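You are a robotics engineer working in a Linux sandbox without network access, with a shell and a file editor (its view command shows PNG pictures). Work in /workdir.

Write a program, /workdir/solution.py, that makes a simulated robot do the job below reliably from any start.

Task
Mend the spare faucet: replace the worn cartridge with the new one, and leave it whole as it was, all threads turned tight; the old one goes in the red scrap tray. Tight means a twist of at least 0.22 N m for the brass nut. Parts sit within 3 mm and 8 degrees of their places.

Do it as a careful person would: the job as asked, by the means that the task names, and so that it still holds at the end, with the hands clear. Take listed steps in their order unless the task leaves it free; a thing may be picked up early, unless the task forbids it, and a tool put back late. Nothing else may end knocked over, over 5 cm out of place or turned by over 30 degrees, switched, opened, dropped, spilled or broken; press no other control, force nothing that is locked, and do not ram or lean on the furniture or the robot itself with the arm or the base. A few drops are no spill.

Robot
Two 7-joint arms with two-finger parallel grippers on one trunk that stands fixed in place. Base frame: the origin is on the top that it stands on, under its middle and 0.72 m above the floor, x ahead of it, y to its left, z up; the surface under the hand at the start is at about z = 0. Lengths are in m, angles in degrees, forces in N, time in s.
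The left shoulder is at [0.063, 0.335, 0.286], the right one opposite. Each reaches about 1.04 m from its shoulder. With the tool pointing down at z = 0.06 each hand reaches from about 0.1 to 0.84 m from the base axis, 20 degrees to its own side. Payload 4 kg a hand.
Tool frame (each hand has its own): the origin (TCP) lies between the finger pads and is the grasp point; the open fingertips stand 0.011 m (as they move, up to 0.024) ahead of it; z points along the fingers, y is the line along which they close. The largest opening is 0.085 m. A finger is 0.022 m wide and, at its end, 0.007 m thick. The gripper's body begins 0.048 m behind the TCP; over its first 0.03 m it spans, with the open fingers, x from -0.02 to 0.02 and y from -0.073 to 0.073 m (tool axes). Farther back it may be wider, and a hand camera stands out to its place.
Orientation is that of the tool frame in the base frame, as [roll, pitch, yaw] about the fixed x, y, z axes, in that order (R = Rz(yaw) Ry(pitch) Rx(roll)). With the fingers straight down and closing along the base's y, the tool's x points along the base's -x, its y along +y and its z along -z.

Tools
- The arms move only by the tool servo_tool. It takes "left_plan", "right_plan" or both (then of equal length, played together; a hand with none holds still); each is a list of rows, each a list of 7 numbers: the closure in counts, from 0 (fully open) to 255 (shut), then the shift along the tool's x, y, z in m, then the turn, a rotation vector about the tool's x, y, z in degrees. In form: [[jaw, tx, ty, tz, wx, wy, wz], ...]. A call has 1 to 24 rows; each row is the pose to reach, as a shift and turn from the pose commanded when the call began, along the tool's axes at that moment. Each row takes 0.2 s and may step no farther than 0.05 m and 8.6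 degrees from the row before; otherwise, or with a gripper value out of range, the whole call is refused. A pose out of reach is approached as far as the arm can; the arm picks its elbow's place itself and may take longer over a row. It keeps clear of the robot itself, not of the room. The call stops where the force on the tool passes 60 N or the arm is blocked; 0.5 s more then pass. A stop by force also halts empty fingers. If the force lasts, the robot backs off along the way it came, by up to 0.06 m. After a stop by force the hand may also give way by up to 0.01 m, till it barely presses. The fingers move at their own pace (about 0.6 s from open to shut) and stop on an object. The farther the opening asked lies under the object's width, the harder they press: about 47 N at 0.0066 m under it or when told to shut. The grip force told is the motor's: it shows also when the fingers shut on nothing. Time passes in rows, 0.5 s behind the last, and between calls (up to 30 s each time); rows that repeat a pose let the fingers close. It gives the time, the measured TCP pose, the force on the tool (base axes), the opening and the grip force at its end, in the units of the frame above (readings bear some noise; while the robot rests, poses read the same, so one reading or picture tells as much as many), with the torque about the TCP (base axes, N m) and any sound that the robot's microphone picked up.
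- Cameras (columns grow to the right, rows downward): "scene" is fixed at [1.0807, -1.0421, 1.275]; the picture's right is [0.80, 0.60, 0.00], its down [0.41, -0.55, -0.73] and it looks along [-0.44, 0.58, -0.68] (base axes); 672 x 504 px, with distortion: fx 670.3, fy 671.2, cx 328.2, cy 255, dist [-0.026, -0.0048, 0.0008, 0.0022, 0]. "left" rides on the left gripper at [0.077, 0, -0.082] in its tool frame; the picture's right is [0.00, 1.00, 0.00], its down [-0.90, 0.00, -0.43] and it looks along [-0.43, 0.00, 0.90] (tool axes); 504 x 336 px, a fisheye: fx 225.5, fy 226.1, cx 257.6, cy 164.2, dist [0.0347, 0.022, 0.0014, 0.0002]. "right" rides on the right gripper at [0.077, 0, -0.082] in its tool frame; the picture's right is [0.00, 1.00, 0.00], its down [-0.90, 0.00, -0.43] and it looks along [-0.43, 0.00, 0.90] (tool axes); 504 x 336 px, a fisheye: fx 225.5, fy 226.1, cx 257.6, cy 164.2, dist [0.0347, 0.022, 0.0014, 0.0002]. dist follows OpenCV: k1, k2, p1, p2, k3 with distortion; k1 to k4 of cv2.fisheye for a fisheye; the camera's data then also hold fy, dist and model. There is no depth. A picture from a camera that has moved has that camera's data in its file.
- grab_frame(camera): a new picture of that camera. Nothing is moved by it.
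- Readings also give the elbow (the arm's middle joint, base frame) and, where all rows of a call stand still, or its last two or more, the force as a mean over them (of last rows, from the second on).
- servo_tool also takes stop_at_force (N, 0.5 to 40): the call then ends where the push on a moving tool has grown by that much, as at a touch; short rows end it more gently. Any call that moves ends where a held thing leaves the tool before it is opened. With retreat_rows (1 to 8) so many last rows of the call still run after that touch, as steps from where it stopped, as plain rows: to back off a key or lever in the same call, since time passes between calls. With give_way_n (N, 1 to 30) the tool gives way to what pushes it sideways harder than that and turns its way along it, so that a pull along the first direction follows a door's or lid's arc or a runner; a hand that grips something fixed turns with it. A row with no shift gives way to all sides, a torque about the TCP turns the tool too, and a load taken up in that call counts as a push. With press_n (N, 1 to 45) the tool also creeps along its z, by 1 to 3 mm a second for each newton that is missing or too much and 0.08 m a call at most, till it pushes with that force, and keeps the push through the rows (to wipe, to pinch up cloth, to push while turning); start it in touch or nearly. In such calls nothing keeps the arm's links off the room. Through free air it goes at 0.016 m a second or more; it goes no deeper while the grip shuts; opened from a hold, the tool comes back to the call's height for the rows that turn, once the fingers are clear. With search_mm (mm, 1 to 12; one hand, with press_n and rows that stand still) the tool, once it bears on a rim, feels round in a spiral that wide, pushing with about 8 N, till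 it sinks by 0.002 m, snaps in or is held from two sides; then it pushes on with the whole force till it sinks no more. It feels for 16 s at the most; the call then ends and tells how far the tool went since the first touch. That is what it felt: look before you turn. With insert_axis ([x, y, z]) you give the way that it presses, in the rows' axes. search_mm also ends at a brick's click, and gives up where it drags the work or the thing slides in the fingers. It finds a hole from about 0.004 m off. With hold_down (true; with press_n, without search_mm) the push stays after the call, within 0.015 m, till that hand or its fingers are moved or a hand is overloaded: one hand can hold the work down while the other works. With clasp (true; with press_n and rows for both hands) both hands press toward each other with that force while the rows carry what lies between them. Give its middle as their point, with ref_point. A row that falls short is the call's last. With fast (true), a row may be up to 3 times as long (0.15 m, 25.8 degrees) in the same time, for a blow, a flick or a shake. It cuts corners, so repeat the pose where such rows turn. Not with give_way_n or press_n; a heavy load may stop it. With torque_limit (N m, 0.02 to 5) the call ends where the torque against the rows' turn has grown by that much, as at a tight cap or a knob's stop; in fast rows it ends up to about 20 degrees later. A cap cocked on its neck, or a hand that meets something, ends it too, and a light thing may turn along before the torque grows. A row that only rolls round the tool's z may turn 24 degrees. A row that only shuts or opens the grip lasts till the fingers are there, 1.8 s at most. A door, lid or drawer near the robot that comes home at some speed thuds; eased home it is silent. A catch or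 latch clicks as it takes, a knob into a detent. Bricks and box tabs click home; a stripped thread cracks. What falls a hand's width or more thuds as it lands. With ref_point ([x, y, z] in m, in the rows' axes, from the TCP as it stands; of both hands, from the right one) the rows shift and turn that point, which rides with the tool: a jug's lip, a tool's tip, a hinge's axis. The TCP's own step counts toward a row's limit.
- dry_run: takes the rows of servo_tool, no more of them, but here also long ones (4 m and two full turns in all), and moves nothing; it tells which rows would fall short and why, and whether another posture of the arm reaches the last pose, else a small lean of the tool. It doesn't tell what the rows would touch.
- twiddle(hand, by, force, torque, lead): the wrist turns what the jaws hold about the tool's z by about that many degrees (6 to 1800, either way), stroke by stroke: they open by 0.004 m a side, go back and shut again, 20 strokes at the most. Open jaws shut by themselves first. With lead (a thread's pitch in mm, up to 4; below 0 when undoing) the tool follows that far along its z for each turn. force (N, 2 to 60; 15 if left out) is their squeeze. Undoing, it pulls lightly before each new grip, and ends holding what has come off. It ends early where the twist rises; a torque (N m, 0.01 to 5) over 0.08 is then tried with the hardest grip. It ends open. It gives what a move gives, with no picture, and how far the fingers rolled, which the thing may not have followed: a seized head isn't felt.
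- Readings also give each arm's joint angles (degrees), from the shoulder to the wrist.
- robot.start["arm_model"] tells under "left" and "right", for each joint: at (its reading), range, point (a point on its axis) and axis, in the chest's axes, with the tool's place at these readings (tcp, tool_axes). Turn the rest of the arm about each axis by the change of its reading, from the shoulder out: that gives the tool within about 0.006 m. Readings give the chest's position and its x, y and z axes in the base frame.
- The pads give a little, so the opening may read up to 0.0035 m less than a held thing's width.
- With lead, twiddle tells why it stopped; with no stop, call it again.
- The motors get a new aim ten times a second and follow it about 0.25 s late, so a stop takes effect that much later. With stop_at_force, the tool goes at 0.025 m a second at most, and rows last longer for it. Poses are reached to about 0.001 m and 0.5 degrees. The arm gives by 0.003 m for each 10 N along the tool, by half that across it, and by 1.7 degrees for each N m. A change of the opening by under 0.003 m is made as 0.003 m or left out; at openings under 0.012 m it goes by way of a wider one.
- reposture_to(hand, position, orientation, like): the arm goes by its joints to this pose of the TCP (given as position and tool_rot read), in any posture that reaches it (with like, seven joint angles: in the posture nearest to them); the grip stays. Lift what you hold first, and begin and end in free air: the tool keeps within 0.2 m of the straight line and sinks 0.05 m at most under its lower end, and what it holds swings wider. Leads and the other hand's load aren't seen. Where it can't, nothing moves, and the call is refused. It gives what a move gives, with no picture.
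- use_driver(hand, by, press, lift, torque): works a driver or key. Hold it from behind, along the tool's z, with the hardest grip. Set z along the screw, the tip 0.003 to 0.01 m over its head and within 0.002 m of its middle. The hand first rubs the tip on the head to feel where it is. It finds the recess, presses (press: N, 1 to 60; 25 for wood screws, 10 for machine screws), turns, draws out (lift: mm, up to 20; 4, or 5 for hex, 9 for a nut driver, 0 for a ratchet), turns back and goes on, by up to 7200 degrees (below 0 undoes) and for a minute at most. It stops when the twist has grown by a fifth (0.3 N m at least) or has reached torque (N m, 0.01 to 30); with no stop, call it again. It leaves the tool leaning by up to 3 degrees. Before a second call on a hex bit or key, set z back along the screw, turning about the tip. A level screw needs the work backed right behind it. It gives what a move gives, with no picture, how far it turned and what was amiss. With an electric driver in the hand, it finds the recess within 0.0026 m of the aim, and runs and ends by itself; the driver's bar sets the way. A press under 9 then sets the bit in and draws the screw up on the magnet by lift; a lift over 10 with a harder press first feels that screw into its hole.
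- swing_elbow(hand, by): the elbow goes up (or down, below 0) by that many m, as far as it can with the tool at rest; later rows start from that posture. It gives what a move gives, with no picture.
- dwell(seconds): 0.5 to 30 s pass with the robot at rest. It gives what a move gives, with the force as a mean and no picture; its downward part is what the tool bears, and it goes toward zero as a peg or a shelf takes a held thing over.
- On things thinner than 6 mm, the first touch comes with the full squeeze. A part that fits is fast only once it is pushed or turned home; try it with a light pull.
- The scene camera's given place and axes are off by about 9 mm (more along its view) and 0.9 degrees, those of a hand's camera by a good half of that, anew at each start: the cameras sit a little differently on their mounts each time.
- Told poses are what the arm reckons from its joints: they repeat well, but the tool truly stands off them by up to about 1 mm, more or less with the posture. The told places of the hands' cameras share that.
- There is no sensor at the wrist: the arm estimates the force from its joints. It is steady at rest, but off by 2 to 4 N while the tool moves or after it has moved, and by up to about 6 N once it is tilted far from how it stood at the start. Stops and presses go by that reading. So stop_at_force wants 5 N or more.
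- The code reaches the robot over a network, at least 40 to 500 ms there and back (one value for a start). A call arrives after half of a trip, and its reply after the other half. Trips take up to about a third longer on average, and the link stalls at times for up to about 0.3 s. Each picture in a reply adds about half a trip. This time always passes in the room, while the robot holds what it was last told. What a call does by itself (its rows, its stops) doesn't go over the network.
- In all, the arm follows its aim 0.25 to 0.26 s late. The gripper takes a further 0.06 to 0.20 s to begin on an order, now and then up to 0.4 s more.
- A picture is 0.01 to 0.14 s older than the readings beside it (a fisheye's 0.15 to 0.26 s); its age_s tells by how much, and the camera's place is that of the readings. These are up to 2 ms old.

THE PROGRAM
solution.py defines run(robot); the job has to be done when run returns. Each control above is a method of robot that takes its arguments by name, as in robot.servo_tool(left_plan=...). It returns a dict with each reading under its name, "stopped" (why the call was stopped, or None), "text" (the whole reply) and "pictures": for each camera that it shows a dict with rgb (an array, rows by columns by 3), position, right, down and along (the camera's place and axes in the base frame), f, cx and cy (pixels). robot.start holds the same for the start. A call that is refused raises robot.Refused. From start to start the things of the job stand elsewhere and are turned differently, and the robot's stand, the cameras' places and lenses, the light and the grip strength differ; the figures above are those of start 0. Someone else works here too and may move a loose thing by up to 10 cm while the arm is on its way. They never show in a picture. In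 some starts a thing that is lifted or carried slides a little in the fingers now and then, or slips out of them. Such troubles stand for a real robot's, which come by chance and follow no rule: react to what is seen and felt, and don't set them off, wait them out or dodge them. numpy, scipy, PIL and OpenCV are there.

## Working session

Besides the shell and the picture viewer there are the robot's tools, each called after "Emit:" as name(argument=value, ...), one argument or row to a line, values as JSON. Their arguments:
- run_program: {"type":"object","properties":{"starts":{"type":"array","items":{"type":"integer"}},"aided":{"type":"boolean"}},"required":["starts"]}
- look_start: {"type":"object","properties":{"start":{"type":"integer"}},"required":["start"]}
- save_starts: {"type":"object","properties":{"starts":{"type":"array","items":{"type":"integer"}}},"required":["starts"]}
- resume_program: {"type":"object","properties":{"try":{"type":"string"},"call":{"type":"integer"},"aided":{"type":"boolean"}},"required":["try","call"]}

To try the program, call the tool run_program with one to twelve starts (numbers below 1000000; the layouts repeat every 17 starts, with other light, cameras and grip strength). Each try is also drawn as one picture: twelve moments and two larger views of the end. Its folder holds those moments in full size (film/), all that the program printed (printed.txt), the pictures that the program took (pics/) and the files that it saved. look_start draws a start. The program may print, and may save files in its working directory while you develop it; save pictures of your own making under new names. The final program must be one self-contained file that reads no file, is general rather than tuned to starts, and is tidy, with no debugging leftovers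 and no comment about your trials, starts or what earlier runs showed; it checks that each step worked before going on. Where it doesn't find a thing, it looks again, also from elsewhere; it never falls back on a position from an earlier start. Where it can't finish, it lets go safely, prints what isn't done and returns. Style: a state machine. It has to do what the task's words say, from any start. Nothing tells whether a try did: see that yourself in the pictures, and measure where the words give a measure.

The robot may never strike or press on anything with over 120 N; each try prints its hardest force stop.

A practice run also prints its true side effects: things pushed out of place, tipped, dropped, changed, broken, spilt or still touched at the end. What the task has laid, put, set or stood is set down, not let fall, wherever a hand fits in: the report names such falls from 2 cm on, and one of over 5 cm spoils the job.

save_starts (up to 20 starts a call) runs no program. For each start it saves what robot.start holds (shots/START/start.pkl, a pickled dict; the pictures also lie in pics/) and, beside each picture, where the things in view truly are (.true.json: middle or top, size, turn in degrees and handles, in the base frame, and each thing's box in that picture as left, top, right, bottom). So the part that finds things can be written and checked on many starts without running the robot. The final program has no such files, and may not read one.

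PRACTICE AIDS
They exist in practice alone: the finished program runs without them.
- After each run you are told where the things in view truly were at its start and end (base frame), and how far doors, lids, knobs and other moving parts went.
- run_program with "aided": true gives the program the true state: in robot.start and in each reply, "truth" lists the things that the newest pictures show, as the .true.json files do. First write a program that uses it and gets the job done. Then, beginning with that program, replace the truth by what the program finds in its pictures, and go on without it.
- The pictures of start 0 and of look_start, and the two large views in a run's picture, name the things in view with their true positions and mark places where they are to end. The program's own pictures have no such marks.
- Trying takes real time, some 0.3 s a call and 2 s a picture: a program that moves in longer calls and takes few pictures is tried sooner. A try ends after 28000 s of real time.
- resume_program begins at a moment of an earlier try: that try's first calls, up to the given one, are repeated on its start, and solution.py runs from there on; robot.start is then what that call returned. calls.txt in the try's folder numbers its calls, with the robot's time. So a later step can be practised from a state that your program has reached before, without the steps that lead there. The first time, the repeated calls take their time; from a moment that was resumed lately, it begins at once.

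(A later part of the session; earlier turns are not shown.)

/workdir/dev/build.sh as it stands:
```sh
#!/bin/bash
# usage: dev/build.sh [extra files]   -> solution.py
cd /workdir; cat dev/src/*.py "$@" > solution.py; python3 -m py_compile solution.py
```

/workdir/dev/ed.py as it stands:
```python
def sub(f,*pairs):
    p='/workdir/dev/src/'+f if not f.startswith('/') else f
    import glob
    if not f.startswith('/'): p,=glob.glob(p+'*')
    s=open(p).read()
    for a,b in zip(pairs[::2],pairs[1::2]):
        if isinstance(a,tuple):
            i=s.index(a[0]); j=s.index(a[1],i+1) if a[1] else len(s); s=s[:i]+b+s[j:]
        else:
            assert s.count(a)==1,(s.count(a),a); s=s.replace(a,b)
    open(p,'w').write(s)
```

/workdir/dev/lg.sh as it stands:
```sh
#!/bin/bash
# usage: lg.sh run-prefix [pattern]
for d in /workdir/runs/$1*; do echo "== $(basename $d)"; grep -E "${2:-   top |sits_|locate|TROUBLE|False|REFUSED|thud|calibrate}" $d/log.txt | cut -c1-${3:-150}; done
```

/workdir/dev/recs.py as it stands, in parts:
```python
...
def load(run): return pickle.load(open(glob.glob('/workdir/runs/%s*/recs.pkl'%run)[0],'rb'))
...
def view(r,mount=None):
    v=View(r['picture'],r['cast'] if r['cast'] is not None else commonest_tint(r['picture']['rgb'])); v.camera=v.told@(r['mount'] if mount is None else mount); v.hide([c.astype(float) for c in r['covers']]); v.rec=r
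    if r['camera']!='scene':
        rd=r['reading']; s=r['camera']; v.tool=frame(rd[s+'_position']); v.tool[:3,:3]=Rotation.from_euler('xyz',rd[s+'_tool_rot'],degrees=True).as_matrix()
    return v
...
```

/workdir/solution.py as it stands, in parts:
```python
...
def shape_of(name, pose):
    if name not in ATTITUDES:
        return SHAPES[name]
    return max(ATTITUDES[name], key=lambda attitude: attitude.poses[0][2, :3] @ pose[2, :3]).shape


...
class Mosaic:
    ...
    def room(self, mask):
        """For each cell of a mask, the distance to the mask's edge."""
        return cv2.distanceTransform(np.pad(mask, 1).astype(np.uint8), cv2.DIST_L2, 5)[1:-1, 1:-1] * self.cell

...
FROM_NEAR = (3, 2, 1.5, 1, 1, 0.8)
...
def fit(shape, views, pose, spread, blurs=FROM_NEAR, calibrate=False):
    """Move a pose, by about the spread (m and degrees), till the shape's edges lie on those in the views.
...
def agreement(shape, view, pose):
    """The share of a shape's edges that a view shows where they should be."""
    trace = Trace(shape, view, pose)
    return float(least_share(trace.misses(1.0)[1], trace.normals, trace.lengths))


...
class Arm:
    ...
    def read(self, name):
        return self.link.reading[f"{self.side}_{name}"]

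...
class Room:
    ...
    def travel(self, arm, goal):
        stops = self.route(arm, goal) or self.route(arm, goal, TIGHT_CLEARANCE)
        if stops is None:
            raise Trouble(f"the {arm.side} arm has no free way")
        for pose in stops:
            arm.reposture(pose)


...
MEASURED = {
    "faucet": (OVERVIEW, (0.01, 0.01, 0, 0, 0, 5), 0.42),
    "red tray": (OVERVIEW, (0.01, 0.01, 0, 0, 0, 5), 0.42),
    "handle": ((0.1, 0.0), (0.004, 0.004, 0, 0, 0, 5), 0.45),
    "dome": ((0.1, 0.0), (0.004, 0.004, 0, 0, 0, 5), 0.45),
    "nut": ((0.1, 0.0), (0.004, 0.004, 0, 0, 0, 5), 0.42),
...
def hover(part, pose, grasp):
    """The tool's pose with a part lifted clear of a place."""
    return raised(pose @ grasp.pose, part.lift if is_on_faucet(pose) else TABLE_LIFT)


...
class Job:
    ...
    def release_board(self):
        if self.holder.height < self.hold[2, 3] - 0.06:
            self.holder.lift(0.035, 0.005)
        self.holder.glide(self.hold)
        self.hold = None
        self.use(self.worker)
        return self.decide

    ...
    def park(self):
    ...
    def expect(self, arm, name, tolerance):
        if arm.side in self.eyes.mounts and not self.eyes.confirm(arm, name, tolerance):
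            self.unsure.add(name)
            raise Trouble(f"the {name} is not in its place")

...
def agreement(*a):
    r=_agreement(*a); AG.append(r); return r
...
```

```bash
cd /workdir; dev/lg.sh 050 "DROP|   top |TROUBLE|confirm new|False|thud|locate|sits_" 150; ls -la runs/050*
```

```text
== 050_start189
 153.8   top handle 0.2065 was 0.0000
 220.4   top dome 0.1777 was 0.0000
 287.0   top nut 0.1695 was 0.0000
 461.6   DROP ('nut', 'park') [ 0.248 -0.153  0.223] f 0.0
 466.8   TROUBLE emulated slip
 526.5   top nut 0.1741 was 0.1695
 579.7   top worn cartridge 0.194 was 0.0000
 633.6   DROP ('worn cartridge', 'scrap') [ 0.247 -0.153  0.22 ] f 0.0
 639.3   TROUBLE emulated slip
 691.5   top worn cartridge 0.2213 was 0.1940
 798.6   locate faucet 4 err[-0.3 -0.1 0.0|-0.2] at [0.248, -0.154, 0.0] tilt 0 sc 0.76 0.76 rec 43 cpu 1
 837.1   locate new cartridge 4 err[0.3 0.2 0.2|-1.1] at [0.171, 0.218, 0.004] tilt 0 sc 0.55 0.55 0.10 rec 47 cpu 1
 855.9   confirm new cartridge True err[0.3 0.2 0.2|-1.1] ag 0.50 rec 47
 874.4   DROP ('new cartridge', 'deliver') [ 0.248 -0.154  0.237] f 1.0
 879.7   TROUBLE emulated slip
 925.0   top new cartridge 0.2206 was 0.1940
 985.8   confirm new cartridge True err[-0.3 -0.6 0.0|1.5] ag 0.56 rec 52
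1006.2   locate new cartridge 4 err[-0.7 0.1 0.2|-1.0] at [0.301, 0.101, 0.0] tilt 0 sc 0.62 0.62 0.11 rec 57 cpu 1
1022.4   confirm new cartridge True err[-0.7 0.1 0.2|-1.0] ag 0.54 rec 57
1038.1   sits_well new cartridge True err[0.9 -0.7 0.1|-0.2] ag 0.55 0.28 0.23 0.22 lean 0 az 0 rec 59
1078.3   top new cartridge 0.1939 was 0.1940
1108.6   locate nut 4 err[0.6 0.7 0.0|60.5] at [0.481, -0.309, 0.0] tilt 0 sc 0.70 0.69 0.62 0.23 rec 65 cpu 1
1131.1   DROP ('nut', 'deliver') [ 0.247 -0.154  0.218] f 1.0
1136.7   TROUBLE emulated slip
1188.8   top nut 0.1742 was 0.1695
1232.8   sits_well nut True err[0.3 -0.1 0.1|59.1] ag 0.69 0.67 0.19 0.18 lean 0 az 30 rec 71
1372.5   top nut 0.1695 was 0.1695
1402.7   locate dome 4 err[-0.7 0.1 0.0|2.9] at [0.37, -0.289, 0.0] tilt 0 sc 0.71 0.70 0.44 0.27 rec 78 cpu 1
1436.2   DROP ('dome', 'deliver') [ 0.248 -0.154  0.214] f 1.0
1441.6   TROUBLE emulated slip
1501.8   top dome 0.1788 was 0.1777
1548.4   sits_well dome True err[-0.7 0.1 -0.1|-0.2] ag 0.72 0.33 0.35 0.33 lean 0 az 0 rec 84
1586.3   top dome 0.1776 was 0.1777
1626.2   locate handle 4 err[-0.8 1.1 0.0|-0.3] at [0.451, -0.2, 0.0] tilt 0 sc 0.76 0.76 0.43 0.32 0.37 rec 90 cpu 2
1660.8   DROP ('handle', 'deliver') [ 0.252 -0.156  0.224] f 1.0
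1662.5      #644 servo r  [0.2522, -0.1562, 0.2237] az -26.3 F [2.0, 0.0, 1.0] Mz -0.03 w 0.0537 thud 
1666.3   TROUBLE emulated slip
1717.8   top handle None was 0.2065
1719.7   TROUBLE the handle is not on the faucet
1764.8   locate handle 4 NONE sc 0.01 0.15 0.09 0.12 0.14 rec 98 cpu 2
1800.6   locate handle 4 err[-0.8 -72.7 35.6|0.7] TILT176 at [0.128, -0.121, 0.062] tilt 176 sc 0.02 0.64 0.28 0.43 0.35 0.38 0.41 rec 102 cpu 57
1870.4   locate handle 4 err[-0.5 -71.8 37.5|-0.4] TILT176 at [0.129, -0.122, 0.064] tilt 173 sc 0.64 0.63 0.37 0.39 0.29 rec 106 cpu 2
1915.1   locate handle 4 err[-0.3 -71.8 37.5|-0.2] TILT176 at [0.129, -0.122, 0.064] tilt 173 sc 0.70 0.63 0.42 0.36 0.27 rec 110 cpu 2
1977.9   locate handle 4 err[0.2 -72.7 36.6|0.7] TILT176 at [0.115, -0.115, 0.062] tilt 176 sc 0.14 0.65 0.36 0.31 0.40 rec 115 cpu 2
2020.1   locate handle 4 err[0.0 -72.6 36.6|-0.3] TILT176 at [0.115, -0.115, 0.062] tilt 176 sc 0.70 0.70 0.47 0.40 0.38 rec 119 cpu 2
2183.3   locate handle 4 err[1.1 -0.7 0.0|-0.0] at [0.402, -0.21, 0.0] tilt 0 sc 0.76 0.76 0.45 0.31 0.30 rec 125 cpu 2
2248.8   top handle 0.2064 was 0.2065
2278.5   locate red tray 4 err[-0.3 -0.2 0.0|-180.0] at [0.136, 0.059, 0.0] tilt 0 sc 0.74 0.74 rec 132 cpu 0
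2312.6   locate worn cartridge 4 err[-0.6 -0.5 -3.0|0.6] at [0.152, 0.061, 0.001] tilt 0 sc 0.58 0.58 0.21 rec 136 cpu 1
total 86252
drwxr-xr-x   4 agent agent     4096 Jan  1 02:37 .
drwxr-xr-x 124 agent agent     4096 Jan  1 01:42 ..
-rw-r--r--   1 agent agent    20135 Jan  1  1970 calls.txt
drwxr-xr-x   2 agent agent     4096 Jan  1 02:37 film
-rw-r--r--   1 agent agent  1599368 Jan  1  1970 film.png
-rw-r--r--   1 agent agent    84481 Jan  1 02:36 log.txt
drwxr-xr-x   2 agent agent    12288 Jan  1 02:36 pics
-rw-r--r--   1 agent agent      530 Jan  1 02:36 printed.txt
-rw-r--r--   1 agent agent 74020128 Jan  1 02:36 recs.pkl
-rw-r--r--   1 agent agent   116351 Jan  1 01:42 solution.py
-rw-r--r--   1 agent agent 12439785 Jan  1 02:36 states.pkl
```

View /workdir/runs/050_start189/film.png

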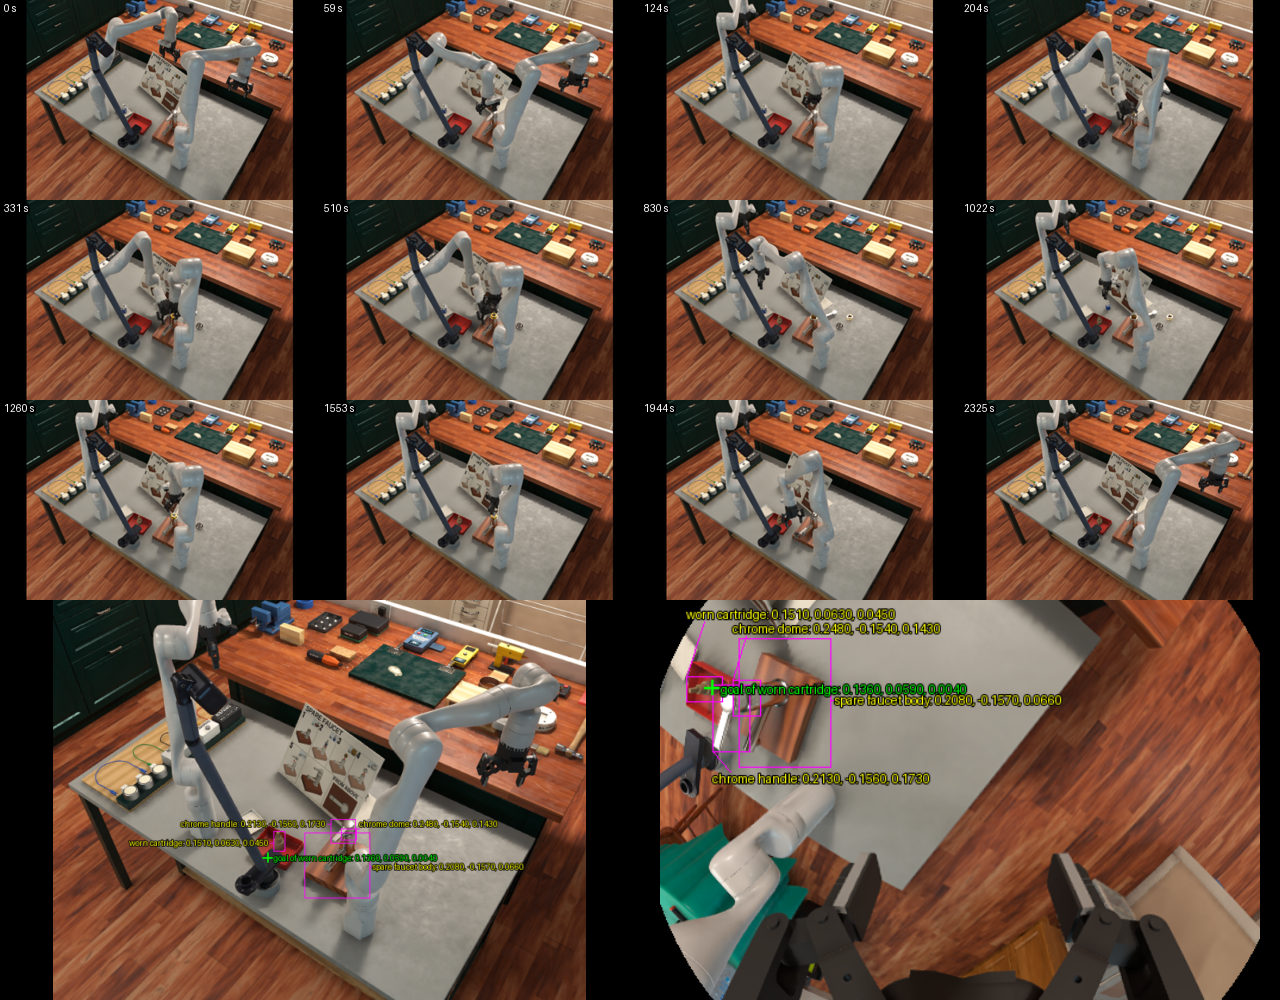

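```bash
cd /workdir; ls -la --time-style=full-iso runs/050_start189/pics | awk '{print $7,$9}' | sed -n '4p;20p;60p;100p;140p;200p;260p'; uptime; nproc; for d in runs/046*; do stat -c '%y %n' $d/printed.txt; done; python - <<'EOF'
import time,numpy as np
t=time.time(); c=time.process_time()
x=0
for i in range(5000000): x+=i
print(time.time()-t,time.process_time()-c)
EOF
```

```text
00:00:00.000000000 000_left.json
00:00:00.000000000 015_right.json
00:00:00.000000000 213_right.json
00:00:00.000000000 372_right.json
00:00:00.000000000 483_right.json
00:00:00.000000000 739_right.json
00:00:00.000000000 869_right.json
 02:38:03 up  4:29,  0 users,  load average: 0.09, 0.06, 0.04
2
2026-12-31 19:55:51.944626221 +0000 runs/046_start185/printed.txt
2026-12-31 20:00:32.391070055 +0000 runs/046_start186/printed.txt
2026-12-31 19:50:27.319337080 +0000 runs/046_start187/printed.txt
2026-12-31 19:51:15.501619190 +0000 runs/046_start188/printed.txt
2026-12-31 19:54:19.126505124 +0000 runs/046_start189/printed.txt
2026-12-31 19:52:23.271059199 +0000 runs/046_start190/printed.txt
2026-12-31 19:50:01.226445996 +0000 runs/046_start191/printed.txt
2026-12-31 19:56:42.871506526 +0000 runs/046_start192/printed.txt
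0.39932751655578613 0.41960212499999994
```

```bash
cd /workdir; dev/build.sh; cat > /tmp/c.py <<'EOF'
import sys; sys.path.insert(0,'/workdir/dev')
from recs import *
R=load('050')
for k in (47,52,57):
    r=R[k]; v=view(r); known=r['things']['new cartridge']; shape=shape_of('new cartridge',known); sp=MEASURED['new cartridge'][1]
    for s in (sp,np.multiply(sp,(1,1,0,1,1,1))):
        p=fit(shape,[v],known,s,FROM_NEAR); print(k,r['tag'],np.round((p-known)[:3,3]*1000,1),'%.2f'%agreement(shape,v,p))
EOF
python /tmp/c.py; awk 'length>130{print FILENAME": "FNR": "length}' solution.py; python -m pyflakes solution.py 2>&1 | head; python - <<'EOF'
import re,ast,collections
s=open('/workdir/solution.py').read()
t=ast.parse(s)
names=set()
for n in ast.walk(t):
    if isinstance(n,(ast.FunctionDef,ast.ClassDef)): names.add(n.name)
    if isinstance(n,ast.Assign):
        for x in n.targets:
            for y in ast.walk(x):
                if isinstance(y,ast.Name): names.add(y.id)
                if isinstance(y,ast.Attribute): names.add(y.attr)
    if isinstance(n,(ast.Import,ast.ImportFrom)):
        for a in n.names: names.add(a.asname or a.name)
c=collections.Counter(re.findall(r'\w+',s))
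print([n for n in names if c[n]<2])
EOF
sed -n 1,30p solution.py; grep -n "#" solution.py | grep -v "# ----" | cut -c1-170
```

```text
47 fetch [-3.7  0.9 -4.5] 0.51
47 fetch [-2.4  0.6  0. ] 0.50
52 park [ 0.5 -0.7  2.3] 0.56
52 park [0.2 0.2 0. ] 0.56
57 fetch [-0.  -1.2  1.8] 0.54
57 fetch [-0.2 -0.6  0. ] 0.54
python3.13: No module named pyflakes
[]
"""Replace the cartridge of the spare faucet.

One arm works from above while the other holds the faucet's board down.
The program is a state machine; see Job.
"""
from collections import Counter
from dataclasses import dataclass, replace
from functools import cache
from itertools import islice, product

import cv2
import numpy as np
from scipy.spatial import ConvexHull
from scipy.spatial.transform import Rotation


class Trouble(Exception):
    """A step did not work out."""


class Refusal(Trouble):
    """The robot turned a call down and did not move."""


# ---------------------------------------------------------------- geometry

UP = np.array([0.0, 0.0, 1.0])


def wrap(angle, period=360.0):
211:# Each has its origin under its middle (faucet and handle: under the column's axis).
212:# Spout, lever and the leaflet's face point along -y; the cartridge's key points along +x.
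251:# Surfaces above the table that a part can lie on: middle, half sizes, height.
268:# Upright chrome mirrors the table, so such walls hide what is behind them but show no edges.
334:    pose: np.ndarray    # of the tool, in the part's frame
335:    width: float        # between the jaws
336:    lean: float         # of the hand, toward the camera's side
381:    seat: float         # height of its foot when it is home
382:    top: tuple          # where its top is felt: height above its foot, and the jaws' opening
383:    lift: float         # from its seat to where it is clear of the faucet
384:    mouth: float        # from its seat to where it gets stuck if it is off the mark
385:    pull: float         # the force that it may take to pull it off
386:    spheres: tuple      # cover it while it is carried
387:    grasps: list        # to take it off or move it
388:    guides: list        # to put it in
389:    rescues: list       # to pick it up when it has fallen over or lies in a tight spot
540:# A pattern is a list of (colour, points); a thing stands where all of its groups of points show their colours.
773:JOINT_SWEEP = np.array([0.5, 0.5, 0.3, 0.4, 0.15, 0.25, 0.1])     # cm that the arm moves for a degree, roughly
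798:    is_true: bool       # the part sits in the jaws just as the grasp says
799:    was_offered: bool = False       # the other hand has tried to take it over
1160:# For the things that have a pattern: the yaws to try, the height of the foot, and the least score.
1164:# For each thing that is measured: the tool's height and its distance to the side while it looks,
1165:# how far a first guess may be off (m and degrees), and the least share of its edges that have to show.
1215:        self.saw_key = False    # whether the new cartridge's key showed when it was last measured
1423:        self.misses = Counter()     # how often each grasp has failed
1657:TIGHT = 0.55        # N m; the reading is rough, so this is well over the 0.22 that counts as tight
1658:THREAD = 0.0045     # the nut is this much higher when it is free
1678:        self.unsure = set()     # things that have to be looked for
1679:        self.in_the_way = None  # a loose part that keeps the hand from another one
1680:        self.tops = {}          # for each seat, the height at which its part was first felt
1681:        self.hold = None        # while the board is held: the pose that the holder came from
1682:        self.goal = None        # where the part in the hand is going
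1683:        self.is_threaded = True     # the nut, if it is on the faucet, is caught in its thread
```

```bash
cd /workdir; cat > /tmp/e.py <<'EOF'
import sys; sys.path.insert(0,'/workdir/dev')
from ed import sub
sub('90_',
'''self.troubles.count(self.troubles[-1]) > 1''','''self.troubles[-1] in self.troubles[-3:-1]''',
'''        steps = [self.recover, lambda: self.carrier and self.park()]
''','''        steps = [self.recover, lambda: self.hold is None or self.release_board(),
                 lambda: self.carrier and self.park()]
''',
'''        self.room.travel(arm, hover(part, pose, grasp))
        self.expect(arm, part.name, 0.004)
''','''        self.room.travel(arm, hover(part, pose, grasp))
        self.expect(arm, part.name, 0.005)
''')
EOF
python /tmp/e.py; dev/build.sh; python -c "import solution"; cp solution.py dev/clean_051.py; grep -c "pickle\|open(\|truth" solution.py; diff dev/clean_046.py solution.py | grep -c '^[<>]'; rm -f runs/050*/recs.pkl
```

```text
0
158
```

Emit:
run_program(
  starts=[201,202,203,204,205,206,207,208,209,210,211,212],
)

```text
start 201: the program ran to its end; ended at 1224 s after 482 calls; force stops 0; side effects: none; picture: runs/051_start201/film.png
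truly, at the start (base frame, m): spare faucet body middle [0.396, -0.493, 0.066], turned -69.0 degrees; new cartridge middle [0.064, -0.106, 0.045], turned -44.0 degrees; chrome dome middle [0.433, -0.479, 0.143], turned -69.0 degrees; chrome handle middle [0.4, -0.492, 0.173], turned -69.0 degrees; fct scrap top [0.23, -0.183, 0.004], turned -62.0 degrees; faucet leaflet middle [0.402, 0.047, 0.133], turned -52.0 degrees
truly, at the end (base frame, m): spare faucet body middle [0.397, -0.496, 0.066], turned -70.0 degrees; new cartridge middle [0.436, -0.484, 0.129], turned -69.0 degrees; chrome dome middle [0.435, -0.483, 0.143], turned -71.0 degrees; chrome handle middle [0.402, -0.495, 0.173], turned -69.0 degrees; worn cartridge middle [0.218, -0.182, 0.045], turned -144.0 degrees; fct scrap top [0.23, -0.183, 0.004], turned -62.0 degrees; screwdriver bit middle [0.52, 0.654, 0.161], turned to 0.0 degrees (shut 0.0, open 360.0); cordless screwdriver middle [0.449, 0.725, 0.161], turned -45.0 degrees; sanding block middle [0.544, 0.757, 0.155], turned 135.0 degrees
truly, parts that move: screwdriver bit turns from 0 (shut) to 360 (open) degrees: 0 at the start, 0 to 0 on the way, 0 at the end
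unscrew: the faucet is not in its place
The faucet is mended.

start 202: the program ran to its end; ended at 1066 s after 492 calls; force stops 0; side effects: none; picture: runs/051_start202/film.png
truly, at the start (base frame, m): spare faucet body middle [0.55, -0.233, 0.066], turned -10.0 degrees; new cartridge middle [0.07, -0.125, 0.045], turned -19.0 degrees; chrome dome middle [0.557, -0.193, 0.143], turned -10.0 degrees; chrome handle middle [0.551, -0.228, 0.173], turned -10.0 degrees; fct scrap top [0.3, -0.076, 0.004], turned -113.0 degrees; faucet leaflet middle [0.464, 0.237, 0.133], turned -2.0 degrees; red scrap tray middle [0.3, -0.076, 0.018], turned -113.0 degrees
truly, at the end (base frame, m): spare faucet body middle [0.55, -0.233, 0.066], turned -10.0 degrees; new cartridge middle [0.559, -0.193, 0.129], turned -10.0 degrees; chrome dome middle [0.557, -0.194, 0.143], turned -11.0 degrees; chrome handle middle [0.551, -0.228, 0.173], turned -10.0 degrees; worn cartridge middle [0.3, -0.068, 0.045], turned 65.0 degrees; fct scrap top [0.3, -0.076, 0.004], turned -113.0 degrees
truly, parts that move: first nail slides from 0 (shut) to 17 (open) mm: 0 at the start, 0 to 0 on the way, 0 at the end; second nail slides from 0 (shut) to 17 (open) mm: 0 at the start, 0 to 0 on the way, 0 at the end
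The faucet is mended.

start 203: the program ran to its end; ended at 1552 s after 589 calls; force stops 0; side effects: none; picture: runs/051_start203/film.png
truly, at the start (base frame, m): spare faucet body middle [0.562, -0.172, 0.066], turned -29.0 degrees; new cartridge middle [0.078, -0.129, 0.045], turned -10.0 degrees; chrome dome middle [0.581, -0.137, 0.143], turned -29.0 degrees; chrome handle middle [0.564, -0.168, 0.173], turned -29.0 degrees; fct scrap top [0.257, -0.119, 0.004], turned 133.0 degrees; faucet leaflet middle [0.445, 0.139, 0.133], turned -6.0 degrees; red scrap tray middle [0.257, -0.119, 0.018], turned 133.0 degrees
truly, at the end (base frame, m): spare faucet body middle [0.562, -0.172, 0.066], turned -29.0 degrees; new cartridge middle [0.583, -0.138, 0.129], turned -29.0 degrees; chrome dome middle [0.582, -0.137, 0.143], turned -71.0 degrees; chrome handle middle [0.564, -0.168, 0.173], turned -31.0 degrees; worn cartridge middle [0.26, -0.12, 0.045], turned -138.0 degrees; fct scrap top [0.257, -0.119, 0.004], turned 133.0 degrees; pine drawer box middle [0.53, 0.77, 0.179], turned 0.0 degrees
truly, parts that move: first nail slides from 0 (shut) to 17 (open) mm: 0 at the start, 0 to 0 on the way, 0 at the end; second nail slides from 0 (shut) to 17 (open) mm: 0 at the start, 0 to 0 on the way, 0 at the end
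fetch: the jaws are 0.0 mm apart, not 50.0 mm
fetch: the dome is not where it was
The faucet is mended.

start 204: the program ran to its end; ended at 1085 s after 479 calls; force stops 0; side effects: none; picture: runs/051_start204/film.png
truly, at the start (base frame, m): spare faucet body middle [0.559, -0.135, 0.066], turned -25.0 degrees; new cartridge middle [0.165, -0.122, 0.045], turned 6.0 degrees; chrome dome middle [0.576, -0.098, 0.143], turned -25.0 degrees; chrome handle middle [0.561, -0.13, 0.173], turned -25.0 degrees; fct scrap top [0.343, -0.167, 0.004], turned 87.0 degrees; faucet leaflet middle [0.364, 0.235, 0.133], turned -20.0 degrees; red scrap tray middle [0.343, -0.167, 0.018], turned 87.0 degrees
truly, at the end (base frame, m): spare faucet body middle [0.606, -0.085, 0.066], turned -25.0 degrees; new cartridge middle [0.625, -0.049, 0.129], turned -27.0 degrees; chrome dome middle [0.623, -0.048, 0.143], turned -28.0 degrees; chrome handle middle [0.608, -0.08, 0.173], turned -25.0 degrees; worn cartridge middle [0.34, -0.17, 0.045], turned 91.0 degrees; fct scrap top [0.343, -0.167, 0.004], turned 87.0 degrees; pine drawer box middle [0.58, 0.77, 0.179], turned 0.0 degrees
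truly, parts that move: first nail slides from 0 (shut) to 17 (open) mm: 0 at the start, 0 to 0 on the way, 0 at the end
The faucet is mended.

start 205: the program ran to its end; ended at 1611 s after 605 calls; force stops 0; side effects: none; picture: runs/051_start205/film.png
truly, at the start (base frame, m): spare faucet body middle [0.253, -0.237, 0.066], turned -57.0 degrees; new cartridge middle [0.18, 0.22, 0.045], turned -94.0 degrees; chrome dome middle [0.286, -0.215, 0.143], turned -57.0 degrees; chrome handle middle [0.257, -0.234, 0.173], turned -57.0 degrees; fct scrap top [0.158, 0.052, 0.004], turned -23.0 degrees; faucet leaflet middle [0.549, -0.047, 0.133], turned -78.0 degrees
truly, at the end (base frame, m): spare faucet body middle [0.253, -0.236, 0.066], turned -57.0 degrees; new cartridge middle [0.288, -0.215, 0.129], turned -57.0 degrees; chrome dome middle [0.287, -0.214, 0.143], turned -58.0 degrees; chrome handle middle [0.256, -0.232, 0.173], turned -59.0 degrees; worn cartridge middle [0.16, 0.06, 0.045], turned 150.0 degrees; fct scrap top [0.158, 0.052, 0.004], turned -23.0 degrees
park: the right arm was stopped: stopped (right hand): the held thing left the tool; the commanded pose is now the measured one
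deliver: the right arm was stopped: stopped (right hand): the held thing left the tool; the commanded pose is now the measured one
fetch: the right arm was stopped: stopped in row 9 (right hand): the held thing left the tool; the commanded pose is now the measured one
The faucet is mended.

start 206: the program ran to its end; ended at 1119 s after 482 calls; force stops 0; side effects: none; picture: runs/051_start206/film.png
truly, at the start (base frame, m): spare faucet body middle [0.208, -0.155, 0.066], turned -86.0 degrees; new cartridge middle [0.171, 0.217, 0.045], turned -104.0 degrees; chrome dome middle [0.248, -0.153, 0.143], turned -86.0 degrees; chrome handle middle [0.212, -0.155, 0.173], turned -86.0 degrees; fct scrap top [0.136, 0.059, 0.004], turned -85.0 degrees; faucet leaflet middle [0.494, 0.084, 0.133], turned -105.0 degrees
truly, at the end (base frame, m): spare faucet body middle [0.209, -0.154, 0.066], turned -86.0 degrees; new cartridge middle [0.249, -0.152, 0.129], turned -86.0 degrees; chrome dome middle [0.249, -0.151, 0.143], turned -84.0 degrees; chrome handle middle [0.214, -0.154, 0.173], turned -86.0 degrees; worn cartridge middle [0.138, 0.06, 0.045], turned 151.0 degrees; fct scrap top [0.136, 0.059, 0.004], turned -85.0 degrees
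The faucet is mended.

start 207: the program ran to its end; ended at 1250 s after 530 calls; force stops 0; side effects: none; picture: runs/051_start207/film.png
truly, at the start (base frame, m): spare faucet body middle [0.631, -0.067, 0.066], turned -27.0 degrees; new cartridge middle [0.226, -0.117, 0.045], turned -6.0 degrees; chrome dome middle [0.649, -0.031, 0.143], turned -27.0 degrees; chrome handle middle [0.633, -0.063, 0.173], turned -27.0 degrees; fct scrap top [0.408, -0.14, 0.004], turned 99.0 degrees; faucet leaflet middle [0.461, 0.246, 0.133], turned 5.0 degrees; red scrap tray middle [0.408, -0.14, 0.018], turned 99.0 degrees; white spares tray middle [0.224, -0.117, 0.006], turned -6.0 degrees
truly, at the end (base frame, m): spare faucet body middle [0.632, -0.068, 0.066], turned -27.0 degrees; new cartridge middle [0.651, -0.032, 0.129], turned -27.0 degrees; chrome dome middle [0.65, -0.032, 0.143], turned -24.0 degrees; chrome handle middle [0.634, -0.064, 0.173], turned -27.0 degrees; worn cartridge middle [0.411, -0.141, 0.045], turned -118.0 degrees; fct scrap top [0.408, -0.14, 0.004], turned 99.0 degrees; pine drawer box middle [0.63, 0.77, 0.179], turned 0.0 degrees
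truly, parts that move: first nail slides from 0 (shut) to 17 (open) mm: 0 at the start, 0 to 0 on the way, 0 at the end; second nail slides from 0 (shut) to 17 (open) mm: 0 at the start, 0 to 0 on the way, 0 at the end
fetch: the jaws are 0.0 mm apart, not 40.5 mm
fetch: the nut is not where it was
The faucet is mended.

start 208: the program ran to its end; ended at 1180 s after 455 calls; force stops 0; side effects: none; picture: runs/051_start208/film.png
truly, at the start (base frame, m): spare faucet body middle [0.249, 0.138, 0.066], turned -107.0 degrees; new cartridge middle [0.735, 0.121, 0.045], turned -159.0 degrees; chrome dome middle [0.288, 0.126, 0.143], turned -107.0 degrees; chrome handle middle [0.254, 0.137, 0.173], turned -107.0 degrees; fct scrap top [0.471, 0.165, 0.004], turned -90.0 degrees; faucet leaflet middle [0.441, -0.201, 0.133], turned 170.0 degrees; red scrap tray middle [0.471, 0.165, 0.018], turned -90.0 degrees
truly, at the end (base frame, m): spare faucet body middle [0.249, 0.139, 0.066], turned -107.0 degrees; chrome dome middle [0.288, 0.127, 0.143], turned -107.0 degrees; chrome handle middle [0.254, 0.137, 0.173], turned -106.0 degrees; worn cartridge middle [0.47, 0.159, 0.045], turned 90.0 degrees; fct scrap top [0.471, 0.165, 0.004], turned -90.0 degrees; pine drawer box middle [0.27, -0.77, 0.179], turned 180.0 degrees
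The faucet is mended.

start 209: the program ran to its end; ended at 1182 s after 465 calls; force stops 0; side effects: none; picture: runs/051_start209/film.png
truly, at the start (base frame, m): spare faucet body middle [0.692, -0.097, 0.066], turned 35.0 degrees; new cartridge middle [0.232, -0.127, 0.045], turned -3.0 degrees; chrome dome middle [0.669, -0.064, 0.143], turned 35.0 degrees; chrome handle middle [0.689, -0.093, 0.173], turned 35.0 degrees; fct scrap top [0.411, -0.035, 0.004], turned 170.0 degrees; red scrap tray middle [0.411, -0.035, 0.018], turned 170.0 degrees; faucet leaflet middle [0.489, 0.236, 0.133], turned -1.0 degrees; white spares tray middle [0.23, -0.127, 0.006], turned -3.0 degrees
truly, at the end (base frame, m): spare faucet body middle [0.692, -0.096, 0.066], turned 35.0 degrees; new cartridge middle [0.671, -0.062, 0.129], turned 34.0 degrees; chrome dome middle [0.67, -0.063, 0.143], turned 33.0 degrees; chrome handle middle [0.69, -0.093, 0.173], turned 34.0 degrees; worn cartridge middle [0.41, -0.03, 0.045], turned -73.0 degrees; fct scrap top [0.411, -0.035, 0.004], turned 170.0 degrees
The faucet is mended.

start 210: the program ran to its end; ended at 1063 s after 455 calls; force stops 0; side effects: none; picture: runs/051_start210/film.png
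truly, at the start (base frame, m): spare faucet body middle [0.227, -0.124, 0.066], turned -137.0 degrees; new cartridge middle [0.189, 0.321, 0.045], turned -78.0 degrees; chrome dome middle [0.254, -0.153, 0.143], turned -137.0 degrees; chrome handle middle [0.23, -0.127, 0.173], turned -137.0 degrees; fct scrap top [0.155, 0.144, 0.004], turned -36.0 degrees; faucet leaflet middle [0.547, -0.01, 0.133], turned -76.0 degrees; red scrap tray middle [0.155, 0.144, 0.018], turned -36.0 degrees
truly, at the end (base frame, m): spare faucet body middle [0.228, -0.125, 0.066], turned -137.0 degrees; chrome dome middle [0.255, -0.155, 0.143], turned -140.0 degrees; chrome handle middle [0.232, -0.128, 0.173], turned -139.0 degrees; worn cartridge middle [0.16, 0.141, 0.045], turned 151.0 degrees; fct scrap top [0.155, 0.144, 0.004], turned -36.0 degrees
The faucet is mended.

start 211: the program ran to its end; ended at 1084 s after 448 calls; force stops 0; side effects: none; picture: runs/051_start211/film.png
truly, at the start (base frame, m): spare faucet body middle [0.334, 0.098, 0.066], turned 166.0 degrees; new cartridge middle [0.752, 0.124, 0.045], turned 159.0 degrees; chrome dome middle [0.325, 0.059, 0.143], turned 166.0 degrees; chrome handle middle [0.333, 0.094, 0.173], turned 166.0 degrees; fct scrap top [0.552, 0.144, 0.004], turned -33.0 degrees; faucet leaflet middle [0.552, -0.198, 0.133], turned 176.0 degrees
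truly, at the end (base frame, m): spare faucet body middle [0.335, 0.099, 0.066], turned 166.0 degrees; chrome dome middle [0.325, 0.06, 0.143], turned 155.0 degrees; chrome handle middle [0.334, 0.094, 0.173], turned 166.0 degrees; worn cartridge middle [0.551, 0.15, 0.045], turned -180.0 degrees; fct scrap top [0.552, 0.144, 0.004], turned -32.0 degrees; pine drawer box middle [0.27, -0.77, 0.179], turned 180.0 degrees
truly, parts that move: first nail slides from 0 (shut) to 17 (open) mm: 0 at the start, 0 to 0 on the way, 0 at the end
The faucet is mended.

start 212: the program ran to its end; ended at 1161 s after 509 calls; force stops 0; side effects: none; picture: runs/051_start212/film.png
truly, at the start (base frame, m): spare faucet body middle [0.617, -0.032, 0.066], turned 6.0 degrees; new cartridge middle [0.204, -0.12, 0.045], turned -2.0 degrees; chrome dome middle [0.613, 0.008, 0.143], turned 6.0 degrees; chrome handle middle [0.617, -0.027, 0.173], turned 6.0 degrees; fct scrap top [0.338, -0.174, 0.004], turned -91.0 degrees; faucet leaflet middle [0.484, 0.227, 0.133], turned -3.0 degrees; red scrap tray middle [0.338, -0.174, 0.018], turned -91.0 degrees; white spares tray middle [0.202, -0.12, 0.006], turned -2.0 degrees
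truly, at the end (base frame, m): spare faucet body middle [0.618, -0.03, 0.066], turned 6.0 degrees; chrome dome middle [0.614, 0.009, 0.143], turned 6.0 degrees; chrome handle middle [0.618, -0.026, 0.173], turned 6.0 degrees; worn cartridge middle [0.339, -0.179, 0.045], turned 90.0 degrees; fct scrap top [0.338, -0.174, 0.004], turned -91.0 degrees
truly, parts that move: first nail slides from 0 (shut) to 17 (open) mm: 0 at the start, 0 to 0 on the way, 0 at the end
The faucet is mended.
```

```bash
cd /workdir; cmp solution.py dev/clean_051.py && echo same; ls runs/051_start204 runs/051_start204/film; ls runs/051_start204/pics | head -30; head -30 runs/051_start204/calls.txt
```

```text
same
runs/051_start204:
calls.txt
film
film.png
pics
printed.txt
solution.py

runs/051_start204/film:
00_0s.png
01_35s.png
02_77s.png
03_119s.png
04_173s.png
05_245s.png
06_378s.png
07_524s.png
08_689s.png
09_807s.png
10_945s.png
11_1085s.png
000_left.json
000_left.png
000_right.json
000_right.png
000_scene.json
000_scene.png
001_scene.json
001_scene.png
004_left.json
004_left.png
007_left.json
007_left.png
010_left.json
010_left.png
013_right.json
013_right.png
016_right.json
016_right.png
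019_right.json
019_right.png
023_left.json
023_left.png
026_left.json
026_left.png
029_left.json
029_left.png
032_left.json
032_left.png
037_right.json
037_right.png
1 0.1 s grab_frame
2 12.3 s reposture_to
3 12.5 s grab_frame
4 17.9 s reposture_to
5 18.0 s grab_frame
6 23.4 s reposture_to
7 23.5 s grab_frame
8 29.1 s reposture_to
9 29.2 s grab_frame
10 34.6 s reposture_to
11 34.7 s grab_frame
12 40.1 s reposture_to
13 40.2 s grab_frame
14 45.0 s reposture_to
15 48.2 s reposture_to
16 48.4 s grab_frame
17 53.8 s reposture_to
18 53.9 s grab_frame
19 59.3 s reposture_to
20 59.4 s grab_frame
21 64.9 s reposture_to
22 65.0 s grab_frame
23 76.8 s reposture_to
24 87.6 s reposture_to
25 87.7 s grab_frame
26 93.1 s reposture_to
27 93.2 s grab_frame
28 98.7 s reposture_to
29 98.8 s grab_frame
30 104.2 s reposture_to
```

View /workdir/runs/051_start204/film.png

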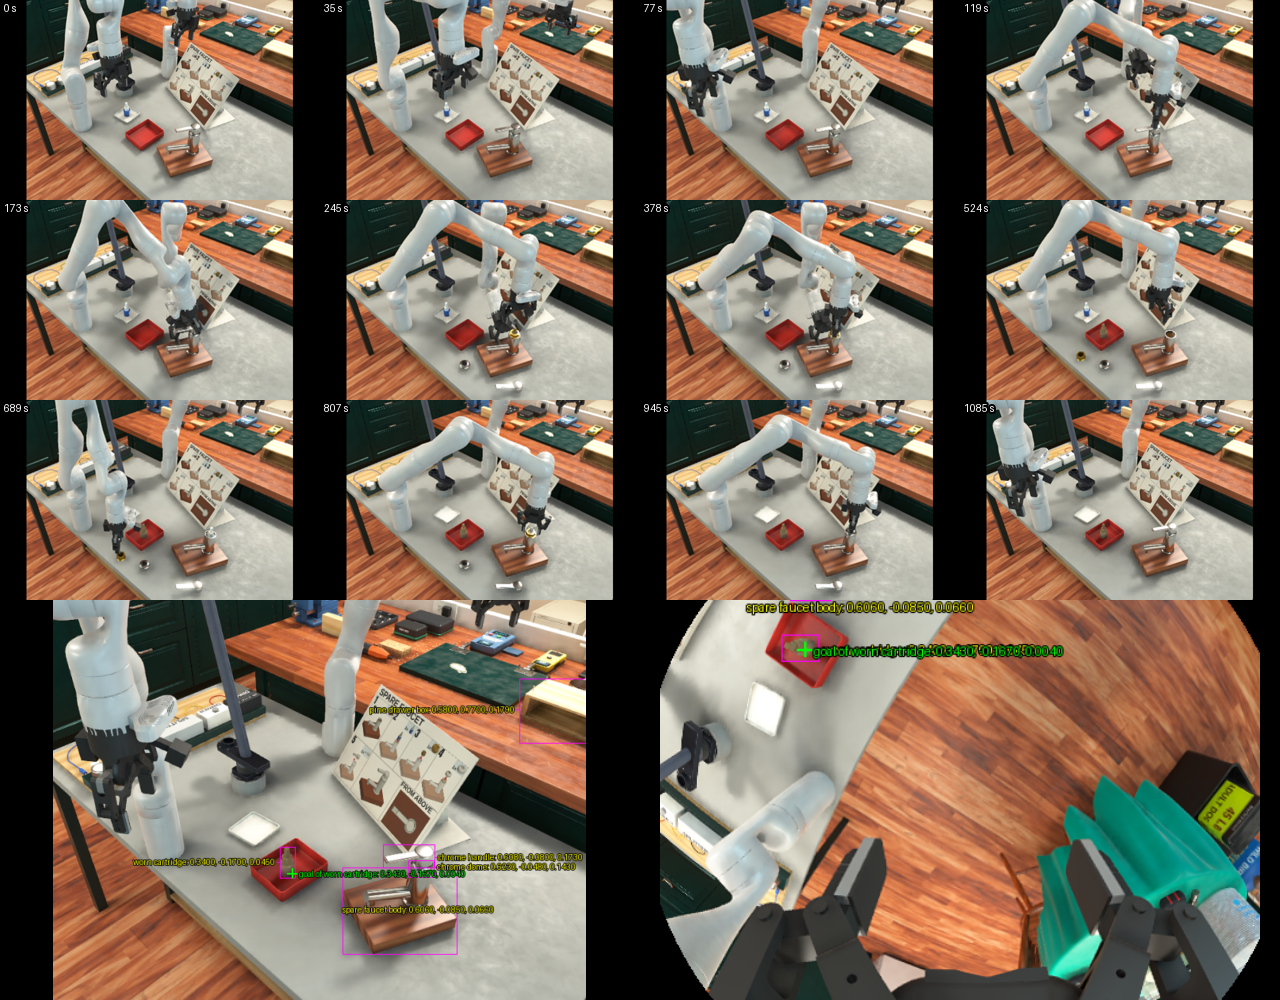

